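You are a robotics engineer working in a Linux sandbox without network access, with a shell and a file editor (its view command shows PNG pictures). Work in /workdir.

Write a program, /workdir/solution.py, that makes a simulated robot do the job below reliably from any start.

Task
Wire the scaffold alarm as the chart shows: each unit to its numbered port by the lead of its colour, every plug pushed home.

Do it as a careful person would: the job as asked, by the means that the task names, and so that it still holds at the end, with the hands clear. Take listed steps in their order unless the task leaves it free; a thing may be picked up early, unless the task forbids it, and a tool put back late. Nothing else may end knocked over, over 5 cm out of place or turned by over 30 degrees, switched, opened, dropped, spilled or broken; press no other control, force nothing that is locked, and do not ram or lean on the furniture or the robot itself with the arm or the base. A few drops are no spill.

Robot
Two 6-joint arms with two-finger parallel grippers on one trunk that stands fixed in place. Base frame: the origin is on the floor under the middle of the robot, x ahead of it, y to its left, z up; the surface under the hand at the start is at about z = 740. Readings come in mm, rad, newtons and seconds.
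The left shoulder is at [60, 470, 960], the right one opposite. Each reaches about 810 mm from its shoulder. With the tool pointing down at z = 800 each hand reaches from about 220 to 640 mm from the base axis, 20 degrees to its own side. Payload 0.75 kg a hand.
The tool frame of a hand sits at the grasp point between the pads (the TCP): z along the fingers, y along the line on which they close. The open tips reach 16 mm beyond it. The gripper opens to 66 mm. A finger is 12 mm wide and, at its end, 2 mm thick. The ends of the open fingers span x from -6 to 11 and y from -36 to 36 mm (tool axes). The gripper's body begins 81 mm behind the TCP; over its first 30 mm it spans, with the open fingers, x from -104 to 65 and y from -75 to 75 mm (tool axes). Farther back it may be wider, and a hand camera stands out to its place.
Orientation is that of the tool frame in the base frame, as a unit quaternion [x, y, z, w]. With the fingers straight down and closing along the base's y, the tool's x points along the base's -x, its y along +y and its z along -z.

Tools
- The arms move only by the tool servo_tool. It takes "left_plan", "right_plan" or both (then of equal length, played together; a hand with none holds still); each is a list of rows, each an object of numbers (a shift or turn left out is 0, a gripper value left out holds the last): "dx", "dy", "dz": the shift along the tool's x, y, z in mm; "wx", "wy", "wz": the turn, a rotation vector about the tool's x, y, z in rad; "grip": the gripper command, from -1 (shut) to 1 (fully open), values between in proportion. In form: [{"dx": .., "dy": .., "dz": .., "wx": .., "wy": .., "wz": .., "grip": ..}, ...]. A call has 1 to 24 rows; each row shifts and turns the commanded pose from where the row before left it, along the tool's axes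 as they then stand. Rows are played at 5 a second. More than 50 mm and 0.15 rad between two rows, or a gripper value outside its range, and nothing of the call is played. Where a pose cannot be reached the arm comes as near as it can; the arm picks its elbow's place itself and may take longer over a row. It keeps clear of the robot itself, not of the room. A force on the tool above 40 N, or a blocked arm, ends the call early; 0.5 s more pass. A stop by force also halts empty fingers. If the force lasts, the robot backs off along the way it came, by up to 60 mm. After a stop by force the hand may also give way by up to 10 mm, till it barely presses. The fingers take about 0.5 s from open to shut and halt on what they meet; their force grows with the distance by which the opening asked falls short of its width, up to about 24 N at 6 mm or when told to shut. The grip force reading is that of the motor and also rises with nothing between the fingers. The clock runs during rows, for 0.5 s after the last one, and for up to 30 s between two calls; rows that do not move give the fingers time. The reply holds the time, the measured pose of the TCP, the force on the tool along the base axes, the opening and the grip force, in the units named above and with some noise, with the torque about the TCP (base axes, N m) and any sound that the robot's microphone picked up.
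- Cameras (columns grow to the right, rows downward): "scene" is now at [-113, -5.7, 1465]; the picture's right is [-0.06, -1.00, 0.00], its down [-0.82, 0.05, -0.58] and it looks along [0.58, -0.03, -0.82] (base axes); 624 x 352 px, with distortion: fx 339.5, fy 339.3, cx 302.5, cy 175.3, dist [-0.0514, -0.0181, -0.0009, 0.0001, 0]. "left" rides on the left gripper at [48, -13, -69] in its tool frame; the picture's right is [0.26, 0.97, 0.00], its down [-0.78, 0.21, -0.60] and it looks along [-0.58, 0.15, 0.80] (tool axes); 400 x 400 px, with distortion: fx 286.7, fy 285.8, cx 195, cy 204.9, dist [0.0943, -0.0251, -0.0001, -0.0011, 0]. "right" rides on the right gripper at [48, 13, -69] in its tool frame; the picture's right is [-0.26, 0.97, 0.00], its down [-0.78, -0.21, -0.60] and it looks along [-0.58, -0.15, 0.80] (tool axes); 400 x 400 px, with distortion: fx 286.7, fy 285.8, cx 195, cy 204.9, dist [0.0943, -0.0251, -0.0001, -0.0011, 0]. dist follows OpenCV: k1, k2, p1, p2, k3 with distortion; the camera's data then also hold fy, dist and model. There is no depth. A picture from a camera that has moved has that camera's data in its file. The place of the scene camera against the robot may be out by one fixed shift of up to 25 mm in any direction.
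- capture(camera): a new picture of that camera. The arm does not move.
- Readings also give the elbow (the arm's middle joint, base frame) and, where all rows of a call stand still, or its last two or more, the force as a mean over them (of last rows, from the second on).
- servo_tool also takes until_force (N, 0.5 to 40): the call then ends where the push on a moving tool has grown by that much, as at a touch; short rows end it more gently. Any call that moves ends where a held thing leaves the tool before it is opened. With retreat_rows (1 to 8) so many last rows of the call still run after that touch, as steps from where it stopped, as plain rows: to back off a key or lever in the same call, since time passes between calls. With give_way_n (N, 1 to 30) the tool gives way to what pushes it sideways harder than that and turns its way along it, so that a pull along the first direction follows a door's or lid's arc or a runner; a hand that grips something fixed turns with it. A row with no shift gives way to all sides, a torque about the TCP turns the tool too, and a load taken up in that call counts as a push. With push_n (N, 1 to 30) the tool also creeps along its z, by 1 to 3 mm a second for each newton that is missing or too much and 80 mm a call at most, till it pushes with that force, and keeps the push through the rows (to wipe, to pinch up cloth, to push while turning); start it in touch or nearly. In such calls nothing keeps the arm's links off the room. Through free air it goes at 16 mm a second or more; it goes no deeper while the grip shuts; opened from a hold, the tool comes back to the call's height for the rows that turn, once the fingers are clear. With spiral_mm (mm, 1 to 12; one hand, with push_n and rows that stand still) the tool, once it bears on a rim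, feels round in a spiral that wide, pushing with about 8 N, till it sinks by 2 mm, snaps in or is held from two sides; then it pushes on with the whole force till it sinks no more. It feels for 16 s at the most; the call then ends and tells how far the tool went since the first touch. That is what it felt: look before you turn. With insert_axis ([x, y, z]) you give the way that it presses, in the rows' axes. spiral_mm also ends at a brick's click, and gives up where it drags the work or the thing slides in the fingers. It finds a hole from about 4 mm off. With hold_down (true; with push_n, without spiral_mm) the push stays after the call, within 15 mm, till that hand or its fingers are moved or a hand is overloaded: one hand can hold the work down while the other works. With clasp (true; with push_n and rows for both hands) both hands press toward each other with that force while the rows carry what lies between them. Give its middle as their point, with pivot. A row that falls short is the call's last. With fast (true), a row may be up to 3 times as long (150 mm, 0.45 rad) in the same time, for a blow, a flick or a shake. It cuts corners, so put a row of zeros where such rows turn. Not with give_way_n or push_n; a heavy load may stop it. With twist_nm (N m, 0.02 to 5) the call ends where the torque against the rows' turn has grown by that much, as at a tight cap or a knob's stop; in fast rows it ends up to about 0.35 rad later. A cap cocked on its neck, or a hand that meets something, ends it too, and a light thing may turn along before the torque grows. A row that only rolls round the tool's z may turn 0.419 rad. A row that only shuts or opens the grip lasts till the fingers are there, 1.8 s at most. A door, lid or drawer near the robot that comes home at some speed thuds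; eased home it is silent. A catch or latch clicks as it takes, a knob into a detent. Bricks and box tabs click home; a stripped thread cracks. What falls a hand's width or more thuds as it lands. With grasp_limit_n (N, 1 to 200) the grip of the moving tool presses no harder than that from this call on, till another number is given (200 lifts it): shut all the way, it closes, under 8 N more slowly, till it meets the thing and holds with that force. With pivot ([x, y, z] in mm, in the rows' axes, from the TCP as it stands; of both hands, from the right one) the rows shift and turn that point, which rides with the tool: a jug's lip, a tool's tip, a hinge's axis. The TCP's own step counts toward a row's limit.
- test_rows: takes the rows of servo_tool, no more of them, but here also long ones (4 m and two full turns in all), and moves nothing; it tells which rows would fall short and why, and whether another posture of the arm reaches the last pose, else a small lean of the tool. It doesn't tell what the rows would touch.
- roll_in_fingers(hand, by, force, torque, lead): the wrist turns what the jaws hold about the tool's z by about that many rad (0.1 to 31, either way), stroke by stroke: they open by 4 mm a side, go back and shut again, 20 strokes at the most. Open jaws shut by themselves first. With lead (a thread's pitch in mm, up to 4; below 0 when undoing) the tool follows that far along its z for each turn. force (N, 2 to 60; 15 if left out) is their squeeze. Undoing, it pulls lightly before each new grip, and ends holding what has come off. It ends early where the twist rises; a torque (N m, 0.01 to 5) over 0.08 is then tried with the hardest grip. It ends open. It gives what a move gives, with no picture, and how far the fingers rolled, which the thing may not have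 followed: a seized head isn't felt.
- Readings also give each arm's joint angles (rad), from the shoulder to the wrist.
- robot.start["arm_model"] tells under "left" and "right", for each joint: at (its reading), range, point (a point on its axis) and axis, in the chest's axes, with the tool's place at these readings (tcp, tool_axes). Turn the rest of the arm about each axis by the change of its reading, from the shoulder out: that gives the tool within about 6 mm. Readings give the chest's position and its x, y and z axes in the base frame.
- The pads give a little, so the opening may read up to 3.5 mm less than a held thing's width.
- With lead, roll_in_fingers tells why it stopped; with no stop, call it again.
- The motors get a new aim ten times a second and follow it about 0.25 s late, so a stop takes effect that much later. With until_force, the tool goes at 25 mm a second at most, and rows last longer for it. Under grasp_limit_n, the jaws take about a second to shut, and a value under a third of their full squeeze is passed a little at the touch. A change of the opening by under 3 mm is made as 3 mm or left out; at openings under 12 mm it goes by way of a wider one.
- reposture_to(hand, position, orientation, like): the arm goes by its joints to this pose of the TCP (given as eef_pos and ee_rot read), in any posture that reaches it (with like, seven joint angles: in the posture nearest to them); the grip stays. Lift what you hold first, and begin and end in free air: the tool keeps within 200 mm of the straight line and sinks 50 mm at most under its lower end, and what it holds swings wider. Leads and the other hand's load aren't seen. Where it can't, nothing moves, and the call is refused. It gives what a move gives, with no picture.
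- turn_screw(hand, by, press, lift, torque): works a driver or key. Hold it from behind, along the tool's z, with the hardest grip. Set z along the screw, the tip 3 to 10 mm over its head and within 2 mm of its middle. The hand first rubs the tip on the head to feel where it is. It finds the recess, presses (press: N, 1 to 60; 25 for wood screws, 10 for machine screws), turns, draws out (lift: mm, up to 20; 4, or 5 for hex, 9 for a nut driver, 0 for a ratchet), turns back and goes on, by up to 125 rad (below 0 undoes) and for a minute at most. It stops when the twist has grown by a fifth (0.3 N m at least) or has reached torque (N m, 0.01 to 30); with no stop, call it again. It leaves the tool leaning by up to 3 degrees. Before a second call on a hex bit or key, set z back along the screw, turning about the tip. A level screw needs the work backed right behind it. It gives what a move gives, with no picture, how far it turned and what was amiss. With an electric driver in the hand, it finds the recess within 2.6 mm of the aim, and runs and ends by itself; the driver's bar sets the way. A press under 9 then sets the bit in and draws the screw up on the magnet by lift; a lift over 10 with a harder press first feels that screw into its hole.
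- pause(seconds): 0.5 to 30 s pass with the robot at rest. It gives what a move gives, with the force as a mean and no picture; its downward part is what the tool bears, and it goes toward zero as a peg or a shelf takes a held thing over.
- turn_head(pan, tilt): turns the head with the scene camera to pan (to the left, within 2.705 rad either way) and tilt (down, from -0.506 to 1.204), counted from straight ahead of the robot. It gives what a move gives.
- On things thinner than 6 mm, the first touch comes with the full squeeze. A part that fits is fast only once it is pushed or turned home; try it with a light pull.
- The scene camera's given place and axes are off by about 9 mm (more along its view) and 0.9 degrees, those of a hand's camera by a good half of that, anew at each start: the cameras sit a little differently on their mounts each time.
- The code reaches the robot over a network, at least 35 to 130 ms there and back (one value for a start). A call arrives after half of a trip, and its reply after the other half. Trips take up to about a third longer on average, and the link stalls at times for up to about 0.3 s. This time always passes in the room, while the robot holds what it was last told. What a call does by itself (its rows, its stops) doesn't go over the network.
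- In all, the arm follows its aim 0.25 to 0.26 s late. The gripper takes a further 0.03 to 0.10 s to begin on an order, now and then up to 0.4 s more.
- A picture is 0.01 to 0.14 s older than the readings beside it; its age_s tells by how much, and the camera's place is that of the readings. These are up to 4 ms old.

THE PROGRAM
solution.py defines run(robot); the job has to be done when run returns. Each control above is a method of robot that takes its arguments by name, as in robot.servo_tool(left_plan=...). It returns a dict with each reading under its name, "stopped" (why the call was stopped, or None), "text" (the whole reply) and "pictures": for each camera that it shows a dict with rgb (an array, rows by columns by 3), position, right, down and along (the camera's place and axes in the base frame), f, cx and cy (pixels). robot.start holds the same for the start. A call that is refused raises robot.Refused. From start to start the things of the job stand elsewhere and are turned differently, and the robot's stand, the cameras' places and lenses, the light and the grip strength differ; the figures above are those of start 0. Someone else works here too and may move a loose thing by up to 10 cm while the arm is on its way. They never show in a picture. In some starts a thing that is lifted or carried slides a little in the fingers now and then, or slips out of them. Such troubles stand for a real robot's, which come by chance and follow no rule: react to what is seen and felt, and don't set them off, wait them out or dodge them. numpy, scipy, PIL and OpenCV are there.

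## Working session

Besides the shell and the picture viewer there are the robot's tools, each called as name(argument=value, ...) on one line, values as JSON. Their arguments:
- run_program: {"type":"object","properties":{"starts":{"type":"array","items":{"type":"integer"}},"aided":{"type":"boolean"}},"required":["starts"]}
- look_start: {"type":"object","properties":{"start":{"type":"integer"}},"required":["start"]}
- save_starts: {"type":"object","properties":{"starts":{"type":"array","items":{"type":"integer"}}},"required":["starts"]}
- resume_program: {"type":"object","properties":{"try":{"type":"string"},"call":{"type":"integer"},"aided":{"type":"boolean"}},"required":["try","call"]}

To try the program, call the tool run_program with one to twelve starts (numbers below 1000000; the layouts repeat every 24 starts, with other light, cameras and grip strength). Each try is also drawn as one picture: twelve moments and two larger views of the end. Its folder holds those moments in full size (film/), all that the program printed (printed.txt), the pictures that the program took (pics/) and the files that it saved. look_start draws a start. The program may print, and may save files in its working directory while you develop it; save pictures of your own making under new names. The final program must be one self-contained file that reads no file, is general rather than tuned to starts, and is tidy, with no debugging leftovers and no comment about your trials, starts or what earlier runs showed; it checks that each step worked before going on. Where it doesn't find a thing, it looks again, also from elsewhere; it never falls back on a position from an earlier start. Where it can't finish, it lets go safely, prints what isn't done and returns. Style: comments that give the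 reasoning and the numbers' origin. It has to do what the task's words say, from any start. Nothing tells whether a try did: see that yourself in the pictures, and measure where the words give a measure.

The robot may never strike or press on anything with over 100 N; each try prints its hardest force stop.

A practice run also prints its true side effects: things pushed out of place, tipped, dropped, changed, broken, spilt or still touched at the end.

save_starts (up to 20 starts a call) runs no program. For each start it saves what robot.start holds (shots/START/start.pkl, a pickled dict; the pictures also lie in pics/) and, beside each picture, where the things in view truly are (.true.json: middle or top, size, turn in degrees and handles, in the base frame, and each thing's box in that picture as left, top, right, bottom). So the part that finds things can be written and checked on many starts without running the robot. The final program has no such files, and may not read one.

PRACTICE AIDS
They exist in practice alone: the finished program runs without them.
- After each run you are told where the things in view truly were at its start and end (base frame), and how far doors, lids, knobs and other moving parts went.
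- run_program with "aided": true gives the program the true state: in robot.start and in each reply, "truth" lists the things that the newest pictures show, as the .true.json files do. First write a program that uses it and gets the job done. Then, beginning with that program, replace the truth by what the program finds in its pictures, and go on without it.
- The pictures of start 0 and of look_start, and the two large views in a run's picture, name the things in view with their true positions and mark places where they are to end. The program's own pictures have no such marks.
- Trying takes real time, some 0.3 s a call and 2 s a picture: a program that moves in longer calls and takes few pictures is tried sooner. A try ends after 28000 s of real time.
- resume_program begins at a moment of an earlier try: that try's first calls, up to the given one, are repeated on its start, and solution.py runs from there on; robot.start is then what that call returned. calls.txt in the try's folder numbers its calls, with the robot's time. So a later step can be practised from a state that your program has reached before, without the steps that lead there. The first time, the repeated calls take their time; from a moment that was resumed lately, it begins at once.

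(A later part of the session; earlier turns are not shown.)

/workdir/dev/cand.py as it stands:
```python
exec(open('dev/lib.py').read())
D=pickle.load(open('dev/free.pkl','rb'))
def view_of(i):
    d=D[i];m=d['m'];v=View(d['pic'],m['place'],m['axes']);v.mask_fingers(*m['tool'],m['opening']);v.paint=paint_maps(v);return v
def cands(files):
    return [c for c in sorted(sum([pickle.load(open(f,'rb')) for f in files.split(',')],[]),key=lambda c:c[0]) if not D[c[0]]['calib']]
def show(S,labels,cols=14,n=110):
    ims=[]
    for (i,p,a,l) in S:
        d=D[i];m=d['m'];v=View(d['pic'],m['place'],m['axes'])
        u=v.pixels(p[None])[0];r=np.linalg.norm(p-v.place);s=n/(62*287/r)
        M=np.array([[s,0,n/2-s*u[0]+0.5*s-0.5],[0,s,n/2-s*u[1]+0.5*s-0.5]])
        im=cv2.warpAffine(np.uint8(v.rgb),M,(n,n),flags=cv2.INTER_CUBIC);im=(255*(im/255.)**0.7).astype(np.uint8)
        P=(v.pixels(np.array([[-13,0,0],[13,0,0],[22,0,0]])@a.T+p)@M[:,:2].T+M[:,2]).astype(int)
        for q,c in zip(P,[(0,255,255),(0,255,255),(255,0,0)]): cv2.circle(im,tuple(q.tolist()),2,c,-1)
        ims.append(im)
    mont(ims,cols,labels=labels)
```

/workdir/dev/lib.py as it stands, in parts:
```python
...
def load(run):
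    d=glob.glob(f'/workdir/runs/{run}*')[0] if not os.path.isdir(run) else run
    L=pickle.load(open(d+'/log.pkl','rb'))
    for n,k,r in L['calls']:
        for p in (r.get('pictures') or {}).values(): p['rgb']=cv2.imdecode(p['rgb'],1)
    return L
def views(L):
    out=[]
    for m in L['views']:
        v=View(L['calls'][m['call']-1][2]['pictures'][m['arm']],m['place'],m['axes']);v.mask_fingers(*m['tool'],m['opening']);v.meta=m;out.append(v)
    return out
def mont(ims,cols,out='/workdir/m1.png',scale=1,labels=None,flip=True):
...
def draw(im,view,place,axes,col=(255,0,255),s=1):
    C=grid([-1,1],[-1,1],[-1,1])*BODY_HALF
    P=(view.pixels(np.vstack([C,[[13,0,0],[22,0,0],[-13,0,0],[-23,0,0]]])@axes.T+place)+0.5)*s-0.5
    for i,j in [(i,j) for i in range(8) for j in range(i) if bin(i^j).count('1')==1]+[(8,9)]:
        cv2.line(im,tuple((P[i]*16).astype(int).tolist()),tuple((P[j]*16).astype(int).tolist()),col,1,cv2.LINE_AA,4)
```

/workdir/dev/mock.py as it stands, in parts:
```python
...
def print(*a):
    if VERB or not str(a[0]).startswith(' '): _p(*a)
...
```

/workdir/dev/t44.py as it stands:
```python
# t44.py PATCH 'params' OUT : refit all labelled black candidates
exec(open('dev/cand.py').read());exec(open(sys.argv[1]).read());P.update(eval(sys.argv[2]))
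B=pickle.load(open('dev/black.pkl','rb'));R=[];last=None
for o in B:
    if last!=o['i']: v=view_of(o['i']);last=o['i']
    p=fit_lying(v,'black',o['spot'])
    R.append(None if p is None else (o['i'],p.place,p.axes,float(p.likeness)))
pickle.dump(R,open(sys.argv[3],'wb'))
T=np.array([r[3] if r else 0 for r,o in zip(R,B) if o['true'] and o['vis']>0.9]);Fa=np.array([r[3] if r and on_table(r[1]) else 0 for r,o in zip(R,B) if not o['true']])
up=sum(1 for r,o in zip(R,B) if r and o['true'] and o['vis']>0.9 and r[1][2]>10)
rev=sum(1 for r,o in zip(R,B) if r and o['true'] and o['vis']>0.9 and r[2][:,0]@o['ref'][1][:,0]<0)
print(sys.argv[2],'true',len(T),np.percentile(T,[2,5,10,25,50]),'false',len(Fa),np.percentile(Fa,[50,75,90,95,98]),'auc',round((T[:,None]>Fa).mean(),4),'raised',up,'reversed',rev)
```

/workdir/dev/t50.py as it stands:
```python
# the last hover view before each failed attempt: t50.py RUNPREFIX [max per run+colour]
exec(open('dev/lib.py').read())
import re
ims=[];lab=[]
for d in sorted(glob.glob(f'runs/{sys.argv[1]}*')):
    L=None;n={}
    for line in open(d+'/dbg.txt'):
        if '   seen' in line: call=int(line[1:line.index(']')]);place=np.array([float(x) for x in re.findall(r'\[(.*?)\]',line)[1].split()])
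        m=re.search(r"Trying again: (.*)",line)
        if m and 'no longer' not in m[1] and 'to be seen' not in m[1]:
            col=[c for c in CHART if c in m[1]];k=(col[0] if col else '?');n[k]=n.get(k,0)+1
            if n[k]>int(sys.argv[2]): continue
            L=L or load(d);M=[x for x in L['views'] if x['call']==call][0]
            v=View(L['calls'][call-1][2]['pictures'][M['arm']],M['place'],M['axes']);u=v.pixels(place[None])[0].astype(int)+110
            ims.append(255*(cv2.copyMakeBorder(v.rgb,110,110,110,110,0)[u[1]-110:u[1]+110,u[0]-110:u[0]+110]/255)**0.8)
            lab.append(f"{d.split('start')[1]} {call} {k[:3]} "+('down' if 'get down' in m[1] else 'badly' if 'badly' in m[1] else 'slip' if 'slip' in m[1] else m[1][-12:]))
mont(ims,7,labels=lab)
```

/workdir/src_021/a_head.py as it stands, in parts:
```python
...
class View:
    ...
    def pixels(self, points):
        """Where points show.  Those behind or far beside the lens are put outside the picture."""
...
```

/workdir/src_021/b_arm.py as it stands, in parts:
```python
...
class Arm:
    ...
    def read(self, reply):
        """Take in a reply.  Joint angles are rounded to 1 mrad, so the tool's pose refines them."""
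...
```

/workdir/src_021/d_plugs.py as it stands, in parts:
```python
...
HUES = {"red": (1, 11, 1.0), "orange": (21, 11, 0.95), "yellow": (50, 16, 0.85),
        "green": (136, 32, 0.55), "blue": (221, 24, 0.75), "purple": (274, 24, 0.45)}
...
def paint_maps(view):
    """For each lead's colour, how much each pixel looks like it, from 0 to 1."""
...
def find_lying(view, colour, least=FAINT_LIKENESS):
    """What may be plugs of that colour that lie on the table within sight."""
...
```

```bash
cd /workdir
cat > dev/t51.py <<'E'
exec(open('dev/lib.py').read())
def aware(v,col):
    w=copy(v);f=np.max([v.paint[c] for c in HUES if c!=col],0);w.clear=v.clear*(1-np.clip(4*f-1,0,1));return w
ims=[];lab=[]
for run,col,calls,spot in [('021_start258','red',(187,189,191,193,195,201,235),[-108,94,7]),('021_start244','black',(194,204),[-111,-116,6]),('021_start263','green',(239,249),None)]:
    L=load(run)
    for v in views(L):
        if v.meta['call'] in calls:
            v.paint=paint_maps(v)
            s=np.array(spot if spot else find_lying(v,col)[0].place,float)
            a,b=fit_lying(v,col,s),fit_lying(aware(v,col),col,s)
            print(run[-3:],v.meta['call'],*[(p.place.round(1),round(np.degrees(p.yaw)),round(np.degrees(p.pitch)),round(float(p.likeness),2)) if p else None for p in (a,b)])
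            im=cv2.resize(np.clip(v.rgb,0,255).astype(np.uint8),None,fx=2,fy=2,interpolation=cv2.INTER_CUBIC)
            if b: draw(im,v,b.place,b.axes,(0,255,255),2)
            u=v.pixels(s[None])[0].astype(int)*2+120;ims.append(cv2.copyMakeBorder(im,120,120,120,120,0)[u[1]-120:u[1]+120,u[0]-120:u[0]+120]);lab.append(v.meta['call'])
mont(ims,6,labels=lab)
E
python dev/t51.py
cat > dev/p2.py <<'E'
P={}
_fl=fit_lying
def fit_lying(v,col,spot):
    if P.get('aware'):
        w=copy(v);f=np.max([v.paint[c] for c in HUES if c!=col],0);w.clear=v.clear*(1-np.clip(4*f-1,0,1));v=w
    return _fl(v,col,spot)
E
export OMP_NUM_THREADS=1 OPENBLAS_NUM_THREADS=1
python dev/t44.py dev/p2.py "dict()" /tmp/r4.pkl & python dev/t44.py dev/p2.py "dict(aware=1)" /tmp/r5.pkl; wait
```

```text
258 187 (array([-107.8,   92.4,    6.3]), -84, 0, 0.65) (array([-107.8,   92.3,    6.2]), -82, 0, 0.66)
258 189 (array([-102.5,   93.8,    6.3]), -65, 0, 0.46) (array([-108.2,   93.2,    6.3]), -83, 0, 0.65)
258 191 (array([-107.9,   92.8,    6.3]), -84, 0, 0.68) (array([-108.1,   92.9,    6.3]), -84, 0, 0.7)
258 193 (array([-107.4,   94.2,    8.6]), -81, -6, 0.81) (array([-108.9,   90.3,    6.3]), -83, 0, 0.67)
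258 195 (array([-108.1,   93.1,    6.3]), -83, 0, 0.61) (array([-108.1,   93. ,    6.3]), -83, 0, 0.66)
258 201 (array([-103.3,   93.6,    6.2]), -65, 0, 0.52) (array([-108.1,   92.9,    6.2]), -83, 0, 0.65)
258 235 (array([-103. ,   95. ,    6.5]), -67, -1, 0.47) (array([-108.3,   93.2,    6.7]), -83, -2, 0.69)
244 194 (array([-111.5, -115.8,    7.2]), 79, 4, 0.77) (array([-113.4, -123.3,    9.7]), 78, -18, 0.71)
244 204 (array([-108.9, -113. ,    6.8]), 77, 2, 0.87) (array([-109. , -113.8,    6.5]), 77, 1, 0.84)
263 239 (array([ -78.9, -281. ,    6.6]), -67, -2, 0.64) (array([ -78.9, -280.8,    6.8]), -67, -2, 0.67)
263 249 (array([ -76.9, -276.6,    8.9]), -66, -9, 0.68) (array([ -76.5, -277.8,    6.8]), -64, -1, 0.67)
dict() true 148 [0.63 0.66 0.69 0.77 0.86] false 171 [0.52 0.57 0.62 0.65 0.7 ] auc 0.9905 raised 1 reversed 2
dict(aware=1) true 148 [0.64 0.67 0.7  0.77 0.86] false 171 [0.51 0.56 0.61 0.64 0.68] auc 0.9944 raised 1 reversed 1
```

View /workdir/m1.png

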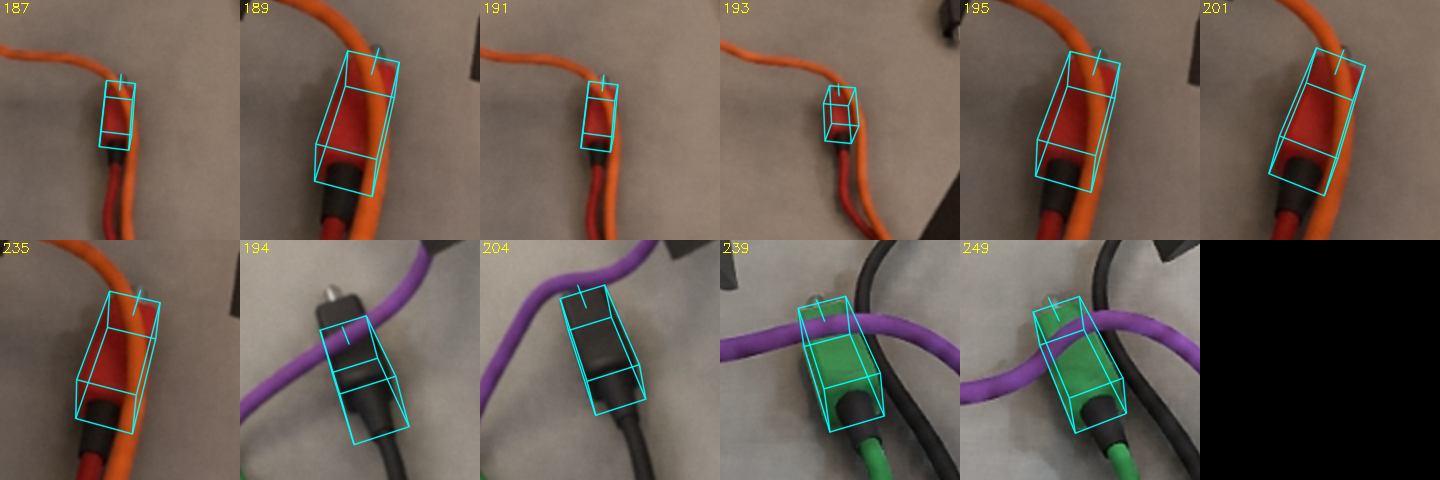

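```bash
cd /workdir && wc -l src/*.py && cat src/a_head.py src/b_arm.py
```

```text
  188 src/a_head.py
  284 src/b_arm.py
  201 src/c_row.py
  304 src/d_plugs.py
  135 src/e_bench.py
  167 src/f_plan.py
  528 src/g_job.py
 1807 total
"""Wire the scaffold alarm: each unit to its numbered port by the lead of its colour.

The head camera finds the row of units.  Each arm then calibrates its joint readings and its
camera on the row's sockets, and the hand cameras map the loose plugs.  Plug by plug, a hand
takes the body between its fingertips, measures how it sits there, leads the pin into the socket
and pushes it home along its axis.  At the end all sixteen sockets are looked at once more.

Lengths are in mm and angles in rad.  Unless said otherwise, places are in the site frame: its
origin is on the table under the middle of the hub's face, x points into that face, y to the left
and z up.
"""
from collections import Counter, namedtuple
from copy import copy
from itertools import product

import cv2
import numpy as np
from scipy.spatial.transform import Rotation

# ---------------------------------------------------------------------------------------------
# The equipment.  Its dimensions were measured by triangulation in hand-camera pictures.

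SOCKET_Z = 36.0
UNIT_Y = {"BATTERY": 385.0, "SIREN": 320.0, "BEACON": 255.0, "KEYPAD": 190.0,
          "MOTION": -190.0, "CAMERA": -255.0, "GATE": -320.0, "LAMP": -385.0}
PORT_Y = {f"port {n}": 162.0 - 36.0 * n for n in range(1, 9)}
SOCKETS = {name: np.array([0.0, y, SOCKET_Z]) for name, y in {**UNIT_Y, **PORT_Y}.items()}
UNIT_PAINT = {"BATTERY": (45, 42, 45), "SIREN": (180, 30, 30), "BEACON": (50, 48, 52),
              "KEYPAD": (90, 90, 100), "MOTION": (205, 200, 195), "CAMERA": (205, 200, 195),
              "GATE": (25, 115, 55), "LAMP": (210, 170, 20)}
# What stands on each unit's box: the x of its front, its half width and the z of its top.
UNIT_TOP = {"BATTERY": (8, 27, 80), "SIREN": (-2, 25, 118), "BEACON": (6, 22, 114), "KEYPAD": (0, 27, 73),
            "MOTION": (4, 22, 108), "CAMERA": (-5, 16, 112), "GATE": (8, 27, 86), "LAMP": (8, 27, 114)}
BOARD_TOP, UNIT_BOX_TOP, HUB_TOP = 14.0, 68.0, 80.0
UNIT_HALF, HUB_HALF, BOARD_HALF = 27.0, 150.0, 432.0
TABLE_EDGE, TABLE_HALF = -260.0, 650.0

# A plug, along its own x from the middle of its square body.
BODY_HALF = np.array([13.0, 6.2, 6.2])
PIN_TIP = 22.0
BOOT_END, BOOT_RADII = -23.0, (3.9, 2.9)
PIN_LENGTH = PIN_TIP - BODY_HALF[0]
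# From plug to plug of a lead laid out, and how far apart its cord lets them be without pulling.
LEAD_LENGTH, TETHER = 360.0, 300.0

CHART = {"red": ("BATTERY", "port 1"), "orange": ("BEACON", "port 2"), "white": ("SIREN", "port 3"),
         "green": ("MOTION", "port 4"), "blue": ("KEYPAD", "port 5"), "yellow": ("GATE", "port 6"),
         "purple": ("CAMERA", "port 7"), "black": ("LAMP", "port 8")}

X, Y, Z = np.eye(3)
RNG = np.random.default_rng(0)


class Failed(Exception):
    """A step did not work; the message says which."""


# ---------------------------------------------------------------------------------------------
# Geometry

def turn(vector):
    return cv2.Rodrigues(np.asarray(vector, float))[0]


def turn_of(matrix):
    return Rotation.from_matrix(matrix).as_rotvec()


def wrap(angle):
    return (angle + np.pi) % (2 * np.pi) - np.pi


def frame(yaw, tilt=0.0, roll=0.0):
    """Axes with x heading along yaw, rolled about that heading and then raised by tilt."""
    return Rotation.from_euler("ZXY", np.stack(np.broadcast_arrays(yaw, roll, -tilt), -1)).as_matrix()


FINGERS_DOWN = np.diag([-1.0, 1.0, -1.0])


def hand_axes(yaw, tilt, roll=0.0):
    """Tool axes with the camera looking along yaw and the fingers pointing down and, by tilt, ahead."""
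    return frame(yaw, tilt, roll) @ FINGERS_DOWN


def hand_angles(axes):
    yaw, roll, pitch = Rotation.from_matrix(axes @ FINGERS_DOWN).as_euler("ZXY")
    return np.array([yaw, -pitch, roll])


def grid(*ranges):
    return np.stack(np.meshgrid(*ranges, indexing="ij"), -1).reshape(-1, len(ranges)).astype(float)


def corners(box):
    """The corners of a box that is given by its lowest and its highest one."""
    return np.where(grid([0, 1], [0, 1], [0, 1]) > 0, box[1], box[0])


def climb(score, start, spread, rounds=6, count=300):
    """Maximise score by the cross-entropy method: sample, keep the best tenth, narrow down."""
    best, cover = np.array(start, float), np.diag(np.square(spread, dtype=float))
    middle, top = best, -np.inf
    for _ in range(rounds):
        tries = middle + RNG.standard_normal((count, len(best))) @ np.linalg.cholesky(cover).T
        tries[0], tries[1] = best, middle
        values = score(tries)
        order = np.argsort(-values)
        best, top, elite = tries[order[0]], values[order[0]], tries[order[:count // 10]]
        middle, cover = elite.mean(0), 0.85 * np.cov(elite.T) + 0.15 * cover
    return best, top


# ---------------------------------------------------------------------------------------------
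# Pictures

def finger_planes(opening, side, margin):
    """Half-spaces (n, d), n.p <= d in tool axes, that enclose one finger: a wedge 10 mm wide and
    1.5 mm thick at its tip, 16.5 mm beyond the TCP, that grows towards the gripper's body."""
    planes = [((0, 0, 1), 16.5), ((0, 0, -1), 75.0),
              ((0, -side, 0), -opening / 2), ((0, side, 0.38), opening / 2 + 7.8),
              ((-1, 0, 0.39), 8.5), ((1, 0, 0.33), 13.5)]
    return [(np.array(n, float), d + margin) for n, d in planes]


class View:
    """A picture with its camera's lens and its place and axes."""

    def __init__(self, picture, place=None, axes=None):
        self.rgb = np.asarray(picture["rgb"], np.float32)
        self.focal = np.array([picture["f"], picture.get("fy", picture["f"])])
        self.centre = np.array([picture["cx"], picture["cy"]])
        self.lens = np.array(picture.get("dist", np.zeros(5)), float)
        self.size = np.array(self.rgb.shape[1::-1])
        self.place = np.array(picture["position"], float) if place is None else place
        self.axes = np.column_stack([picture[k] for k in ("right", "down", "along")]) if axes is None else axes
        self.clear = np.ones(self.rgb.shape[:2], np.float32)

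    def pixels(self, points):
        """Where points show.  Those behind or far beside the lens are put outside the picture."""
        local = ((points - self.place) @ self.axes).astype(np.float32)
        depth = np.maximum(local[..., 2], 1.0)
        a, b = local[..., 0] / depth, local[..., 1] / depth
        r2 = np.minimum(a * a + b * b, 2.0)
        k1, k2, p1, p2, k3 = self.lens.tolist()
        radial = 1 + r2 * (k1 + r2 * (k2 + r2 * k3))
        u = (a * radial + 2 * p1 * a * b + p2 * (r2 + 2 * a * a)) * float(self.focal[0]) + float(self.centre[0])
        v = (b * radial + 2 * p2 * a * b + p1 * (r2 + 2 * b * b)) * float(self.focal[1]) + float(self.centre[1])
        return np.where(((r2 < 1.8) & (depth > 1.0))[..., None], np.stack([u, v], -1), np.float32(-99))

    def rays(self, pixels):
        lens = np.array([[self.focal[0], 0, self.centre[0]], [0, self.focal[1], self.centre[1]], [0, 0, 1]])
        flat = cv2.undistortPoints(np.asarray(pixels, float).reshape(-1, 1, 2), lens, self.lens).reshape(-1, 2)
        return np.column_stack([flat, np.ones(len(flat))]) @ self.axes.T

    def mask_fingers(self, tool_place, tool_axes, opening, margin=1.5):
        """Mark the pixels whose rays meet a finger (every other pixel is fine enough)."""
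        columns, rows = np.arange(0, self.size[0], 2) + 0.5, np.arange(0, self.size[1], 2) + 0.5
        rays = self.rays(grid(rows, columns)[:, ::-1]) @ tool_axes
        eye = (self.place - tool_place) @ tool_axes
        hidden = np.zeros(len(rays), bool)
        for side in (-1, 1):
            enter, leave = np.zeros(len(rays)), np.full(len(rays), 1e4)
            for normal, limit in finger_planes(opening, side, margin):
                rate = rays @ normal
                reach = (limit - eye @ normal) / np.where(np.abs(rate) < 1e-9, 1e-9, rate)
                enter = np.where(rate < 0, np.maximum(enter, reach), enter)
                leave = np.where(rate >= 0, np.minimum(leave, reach), leave)
            hidden |= enter < leave
        self.clear = cv2.resize(np.float32(~hidden).reshape(len(rows), -1), tuple(self.size.tolist()))

    def hide(self, corners):
        """Mark the pixels that a convex thing with these corners covers."""
        pixels = self.pixels(corners)
        pixels = pixels[pixels[:, 0] != -99]
        if len(pixels) > 2:
            cv2.fillConvexPoly(self.clear, cv2.convexHull(np.int32(np.round(pixels))), 0.0)

    def shows(self, points):
        """The share of these points that is in the picture and not marked as hidden."""
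        return sample(self.clear, self.pixels(points)).mean()


def sample(image, pixels):
    """Bilinear values of image at an array of pixels; 0 outside it."""
    table = np.asarray(pixels, np.float32).reshape(len(pixels), -1, 2)
    return cv2.remap(image, table, None, cv2.INTER_LINEAR).reshape(pixels.shape[:-1] + image.shape[2:])



# ---------------------------------------------------------------------------------------------
# The arms.  A pose is six numbers: the place of the grip point, and the hand's yaw, tilt and roll.

# The middle of the patch on which the fingertips hold a plug, in tool axes.
GRIP_POINT = np.array([2.5, 0.0, 9.0])


def tool_of(poses):
    """The TCP's place and the tool axes that belong to poses."""
    axes = hand_axes(poses[..., 3], poses[..., 4], poses[..., 5])
    return poses[..., :3] - axes @ GRIP_POINT, axes


def shifted(pose, shift):
    return pose + np.r_[shift, 0, 0, 0]


def spin(axis, a, b):
    """The angle about axis that turns a towards b."""
    return np.arctan2(np.cross(a, b) @ axis, (a * b).sum(-1) - (a @ axis) * (b @ axis))


class Chain:
    """The kinematics of one arm, in the base frame."""

    # The readings list seven joints; the third is a blank.
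    USED = [0, 1, 3, 4, 5, 6]

    def __init__(self, model, chest):
        self.at = np.array(model["at"])[self.USED]
        self.range = np.array(model["range"])[self.USED]
        self.points = np.array(model["point"])[self.USED] + chest
        self.axes = np.array(model["axis"])[self.USED]
        self.axes /= np.linalg.norm(self.axes, axis=1, keepdims=True)
        self.tool = np.array(model["tcp"]) + chest, Rotation.from_matrix(np.transpose(model["tool_axes"])).as_matrix()

    def forward(self, joints):
        """The TCP's place, the tool axes, and the 6 x 6 Jacobian (shift, then turn)."""
        turned, shift = np.eye(3), np.zeros(3)
        axes, points = np.empty((2, 6, 3))
        for i, angle in enumerate(joints - self.at):
            axes[i], points[i] = turned @ self.axes[i], turned @ self.points[i] + shift
            turned = turned @ turn(self.axes[i] * angle)
            shift = points[i] - turned @ self.points[i]
        place = turned @ self.tool[0] + shift
        return place, turned @ self.tool[1], np.vstack([np.cross(axes, place - points).T, axes.T])

    def inverse(self, places, axes):
        """Joint angles for n tool poses, with the elbow up and the wrist bent down.  The last three
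        axes meet in a point, which settles the first three.  Out of reach, the elbow is straight."""
        def joint(i, angles):
            return Rotation.from_rotvec(np.outer(angles, self.axes[i]))

        a = self.axes
        shoulder, elbow, wrist = self.points[[1, 2, 4]]
        upper, fore = shoulder - elbow, wrist - elbow
        whole = Rotation.from_matrix(axes @ self.tool[1].T)
        target = places - whole.apply(self.tool[0] - wrist) - shoulder
        cosine = (upper @ upper + fore @ fore - (target ** 2).sum(1)) / (2 * np.linalg.norm(upper) * np.linalg.norm(fore))
        inner, bend = spin(a[2], upper, fore), spin(a[4], a[3], a[5])
        q0 = spin(a[0], wrist - shoulder, target)
        q2 = np.sign(inner) * np.arccos(np.clip(cosine, -1, 1)) - inner
        q1 = spin(a[1], joint(2, q2).apply(fore) - upper, joint(0, -q0).apply(target))
        rest = (joint(0, q0) * joint(1, q1) * joint(2, q2)).inv() * whole
        straight = np.clip(rest.apply(a[5]) @ a[3], -1, 1)
        q4 = np.sign(bend) * np.arccos(straight) - bend
        q3 = spin(a[3], joint(4, q4).apply(a[5]), rest.apply(a[5]))
        q5 = spin(a[5], a[4], ((joint(3, q3) * joint(4, q4)).inv() * rest).apply(a[4]))
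        joints = wrap(self.at + np.column_stack([q0, q1, q2, q3, q4, q5]))
        # The two rolling joints share the hand's twist.  It is that twist which stays within half a
        # turn; the last joint may then be past its stop, and mustn't seem to be back in range.
        shared = joints[:, 3] * straight
        joints[:, 5] = wrap(joints[:, 5] + shared) - shared
        return joints


class Arm:
    """Moves one hand in the site frame, allowing for the calibration and for the joints' play."""

    # Of each joint, in N m per rad, from the give of the arm under a push.
    STIFFNESS = np.array([140.0, 200.0, 300.0, 110.0, 190.0, 60.0])

    def __init__(self, robot, index, calibration):
        self.robot, self.index, self.calibration = robot, index, calibration
        self.name, self.side = (("left", 1), ("right", -1))[index]
        self.chain = Chain(robot.start["arm_model"][self.name], np.array(robot.start["chest position"]))
        self.sounds = ""
        self.read(robot.start)
        self.aim = self.joints.copy()
        place, axes = self.read_tool()
        view = View(robot.start["pictures"][self.name])
        self.mount = (view.place - place) @ axes, Rotation.from_matrix(axes.T @ view.axes).as_matrix()
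        # Friction leaves a joint short of its aim: by the first row when it rose, by the second
        # when it fell.  These are first guesses; every free move updates them.
        self.lags = np.array([[-3, -12, -6, 0, -6, -6], [2, 24, 9, 7, 2, 1]]) / 1000

    def read_tool(self):
        return np.array(self.reply[self.name + "_eef_pos"]), Rotation.from_quat(self.reply[self.name + "_ee_rot"]).as_matrix()

    def read(self, reply):
        """Take in a reply.  Joint angles are rounded to 1 mrad, so the tool's pose refines them."""
        self.reply = reply
        self.sounds += str(reply.get("heard") or "")
        self.opening = reply[self.name + "_gripper_width"]
        joints = np.array(reply[self.name + "_joint angles"])[Chain.USED]
        place, axes, jacobian = self.chain.forward(joints)
        read_place, read_axes = self.read_tool()
        rates = np.vstack([np.eye(6) / 0.0006, jacobian[:3] / 0.15, jacobian[3:] / 0.001])
        misses = np.r_[np.zeros(6), (read_place - place) / 0.15, turn_of(read_axes @ axes.T) / 0.001]
        self.joints = joints + np.linalg.lstsq(rates, misses, rcond=None)[0]

    def heard(self, sound):
        """Whether that sound came since the last asking."""
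        came, self.sounds = sound in self.sounds, self.sounds.replace(sound, "")
        return came

    def force(self):
        return np.array(self.reply[self.name + "_contact_force"]) @ self.calibration.site()[1]

    def tool(self, joints=None):
        """Where the TCP and the tool axes truly are, in the site frame."""
        origin, site = self.calibration.site()
        place, axes, _ = self.chain.forward((self.joints if joints is None else joints) + self.calibration.of(self)[0])
        return (place - origin) @ site, site.T @ axes

    def pose(self):
        place, axes = self.tool()
        return self.unwound(np.r_[place + axes @ GRIP_POINT, hand_angles(axes)])

    def from_shoulder(self, poses):
        origin, site = self.calibration.site()
        return poses[..., :2] - ((self.chain.points[1] - origin) @ site)[:2]

    def mirrored(self, pose):
        """This hand's counterpart of a pose that is given for the left one."""
        return np.multiply(pose, [1, self.side] * 3)

    def unwound(self, poses):
        """Poses with their yaw within half a turn of the arm's own heading, as the wrist needs it."""
        way = self.from_shoulder(poses)
        heading = np.arctan2(way[..., 1], way[..., 0])
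        poses = np.array(poses, float)
        poses[..., 3] = heading + wrap(poses[..., 3] - heading)
        return poses

    def joints_for(self, poses):
        """What the joints have to read at each of n poses."""
        origin, site = self.calibration.site()
        places, axes = tool_of(poses)
        return self.chain.inverse(places @ site.T + origin, site @ axes) - self.calibration.of(self)[0]

    def strain(self, poses):
        """For each of n poses: 0 where the arm is at ease and 1 at the edge of what it does well: a
        joint near its stop, the elbow nearly straight (at 0.2 rad) or the wrist (at 0)."""
        joints = self.joints_for(poses)
        to_stop = np.minimum(joints - self.chain.range[:, 0], self.chain.range[:, 1] - joints).min(1)
        return np.max([(0.35 - to_stop) / 0.25, (1.0 - joints[:, 2]) / 0.42, (0.7 - joints[:, 4]) / 0.42, 0 * to_stop], axis=0)

    def effort(self, poses):
        strain = self.strain(poses)
        return np.where(strain > 1, np.inf, strain ** 2)

    def easiest(self, pose, shifts, tilts, rolls):
        """The least strained of the poses that lie by one of these shifts to the arm's own side, tilts
        and rolls from the given one; small changes are preferred.  None if all are out of reach."""
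        changes = grid([0], shifts, [0], [0], tilts, rolls) * [1, self.side, 1, 1, 1, -self.side]
        poses = pose + changes
        costs = self.effort(poses) + ((changes / [1, 150, 1, 1, 0.7, 0.9]) ** 2).sum(1)
        return poses[costs.argmin()] if np.isfinite(costs.min()) else None

    def camera_on(self, place, axes):
        """The camera's place and axes on a tool that has these."""
        _, shift, twist = self.calibration.of(self)
        return place + axes @ (self.mount[0] + shift), axes @ turn(twist) @ self.mount[1]

    def look(self, margin=1.5):
        view = View(self.robot.capture(camera=self.name)["pictures"][self.name])
        self.place_view(view)
        view.mask_fingers(*self.tool(), self.opening, margin)
        return view

    def place_view(self, view):
        view.place, view.axes = self.camera_on(*self.tool())

    def rows_to(self, aims, longest=48.0, widest=0.145):
        """Rows that lead the commanded pose through these joint aims, one each if the limits allow."""
        rows = []
        place, axes, _ = self.chain.forward(self.aim)
        for aim in aims:
            next_place, next_axes, _ = self.chain.forward(aim)
            shift, twist = next_place - place, turn_of(axes.T @ next_axes)
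            parts = int(max(np.linalg.norm(shift) / longest, np.linalg.norm(twist) / widest)) + 1
            for part in range(parts):
                step = np.r_[shift @ axes @ turn(twist * part / parts), twist] / parts
                rows.append(dict(zip(("dx", "dy", "dz", "wx", "wy", "wz"), step.tolist())))
            place, axes = next_place, next_axes
        return rows

    def may_go(self, pose):
        """Whether the robot, which keeps clear of its own body, would let the hand go to a pose nearby."""
        rows = self.rows_to(self.joints_for(pose[None]), 1000.0, 1.0)
        return "fall short" not in self.robot.test_rows(**{self.name + "_plan": rows})["text"]

    def play(self, aims, opening=None):
        rows = self.rows_to(aims)
        if opening is not None:
            rows[0]["grip"] = opening / 33.0 - 1
        self.aim = np.array(aims[-1])
        for first in range(0, len(rows), 24):
            self.read(self.robot.servo_tool(**{self.name + "_plan": rows[first:first + 24]}))
            if self.reply["stopped"]:
                # After a stop the robot aims so that the hand stays where it is, without pressing.
                self.aim = self.slack_aim()
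                raise Failed(self.reply["stopped"])

    def route(self, poses, step):
        """Poses, at most step mm and 0.12 rad apart, that ease from each given one to the next."""
        start, parts = self.pose(), []
        for goal in self.unwound(np.array(poses)):
            change = goal - start
            count = int(1.57 * max(np.linalg.norm(change[:3]) / step, np.linalg.norm(change[3:]) / 0.12)) + 2
            parts.append(start + np.outer(1 - np.cos(np.pi * np.arange(1, count + 1) / count), change) / 2)
            start = goal
        return np.vstack(parts)

    def lags_at(self, pose):
        """The shoulder's friction grows with its load: by 6.5 mrad for each 100 mm of reach."""
        lags = self.lags.copy()
        lags[1, 1] += 6.5e-5 * (np.linalg.norm(self.from_shoulder(pose)) - 440)
        return lags

    def slack_aim(self):
        """The aim that puts each joint in the middle of its play."""
        return self.joints - self.lags_at(self.pose()).mean(0)

    def move(self, *poses, step=36.0, opening=None, free=True):
        """Go through poses, aiming each joint past its goal by its lag.  Not free: it may touch."""
        before = last = self.joints
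        lag, way, aims = self.joints - self.aim, np.zeros(6), []
        route = self.route(poses, step)
        for pose, joints in zip(route, self.joints_for(route)):
            moving = np.abs(joints - last) > 0.001
            way, last = np.where(moving, np.sign(joints - last), way), np.where(moving, joints, last)
            rising, falling = self.lags_at(pose)
            aims.append(joints - np.where(way > 0, rising, np.where(way < 0, falling, lag)))
        self.play(aims, opening)
        if free:
            # Allowing for the play leaves 2 to 6 mm; much more means that the arm was held back.
            miss = np.linalg.norm(self.pose()[:3] - poses[-1][:3])
            if miss > 30:
                self.reset_aim()
                raise Failed(f"the {self.name} hand did not get where it was sent")
            way = way * (np.abs(self.joints - before) > 0.0015) * (miss < 20)
            # One reading is noisy, and mostly it is the middle of the play that drifts, not its width.
            surprise = (self.joints - self.aim - np.where(way > 0, rising, falling)) * np.abs(way)
            self.lags += 0.4 * surprise * np.where([way > 0, way < 0], 1.0, 0.9)

    def press(self, pose, lag, point, forces):
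        """Go to pose and push at a point of the tool with these forces in turn.  Each joint is aimed
        past its place by what a force bends it, for a soft arm merely sent ahead would push aslant."""
        joints = self.joints_for(pose[None])[0]
        _, axes, jacobian = self.chain.forward(joints + self.calibration.of(self)[0])
        forces = forces @ self.calibration.site()[1].T
        torques = np.hstack([forces, np.cross(axes @ point, forces)]) @ jacobian / 1000
        self.play(joints - lag + torques / self.STIFFNESS)

    def reset_aim(self):
        """Command the pose that the hand has, whatever was commanded before."""
        readings = {key: self.reply[f"{self.name}_{name}"]
                    for key, name in (("position", "eef_pos"), ("orientation", "ee_rot"), ("like", "joint angles"))}
        try:
            self.read(self.robot.reposture_to(hand=self.name, **readings))
            self.aim = self.joints.copy()
        except self.robot.Refused:
            self.relax()

    def relax(self):
        """Stop pressing."""
        self.play([self.slack_aim()] * 2)

    def grip(self, opening):
        self.play([self.aim] * 3, opening)
```

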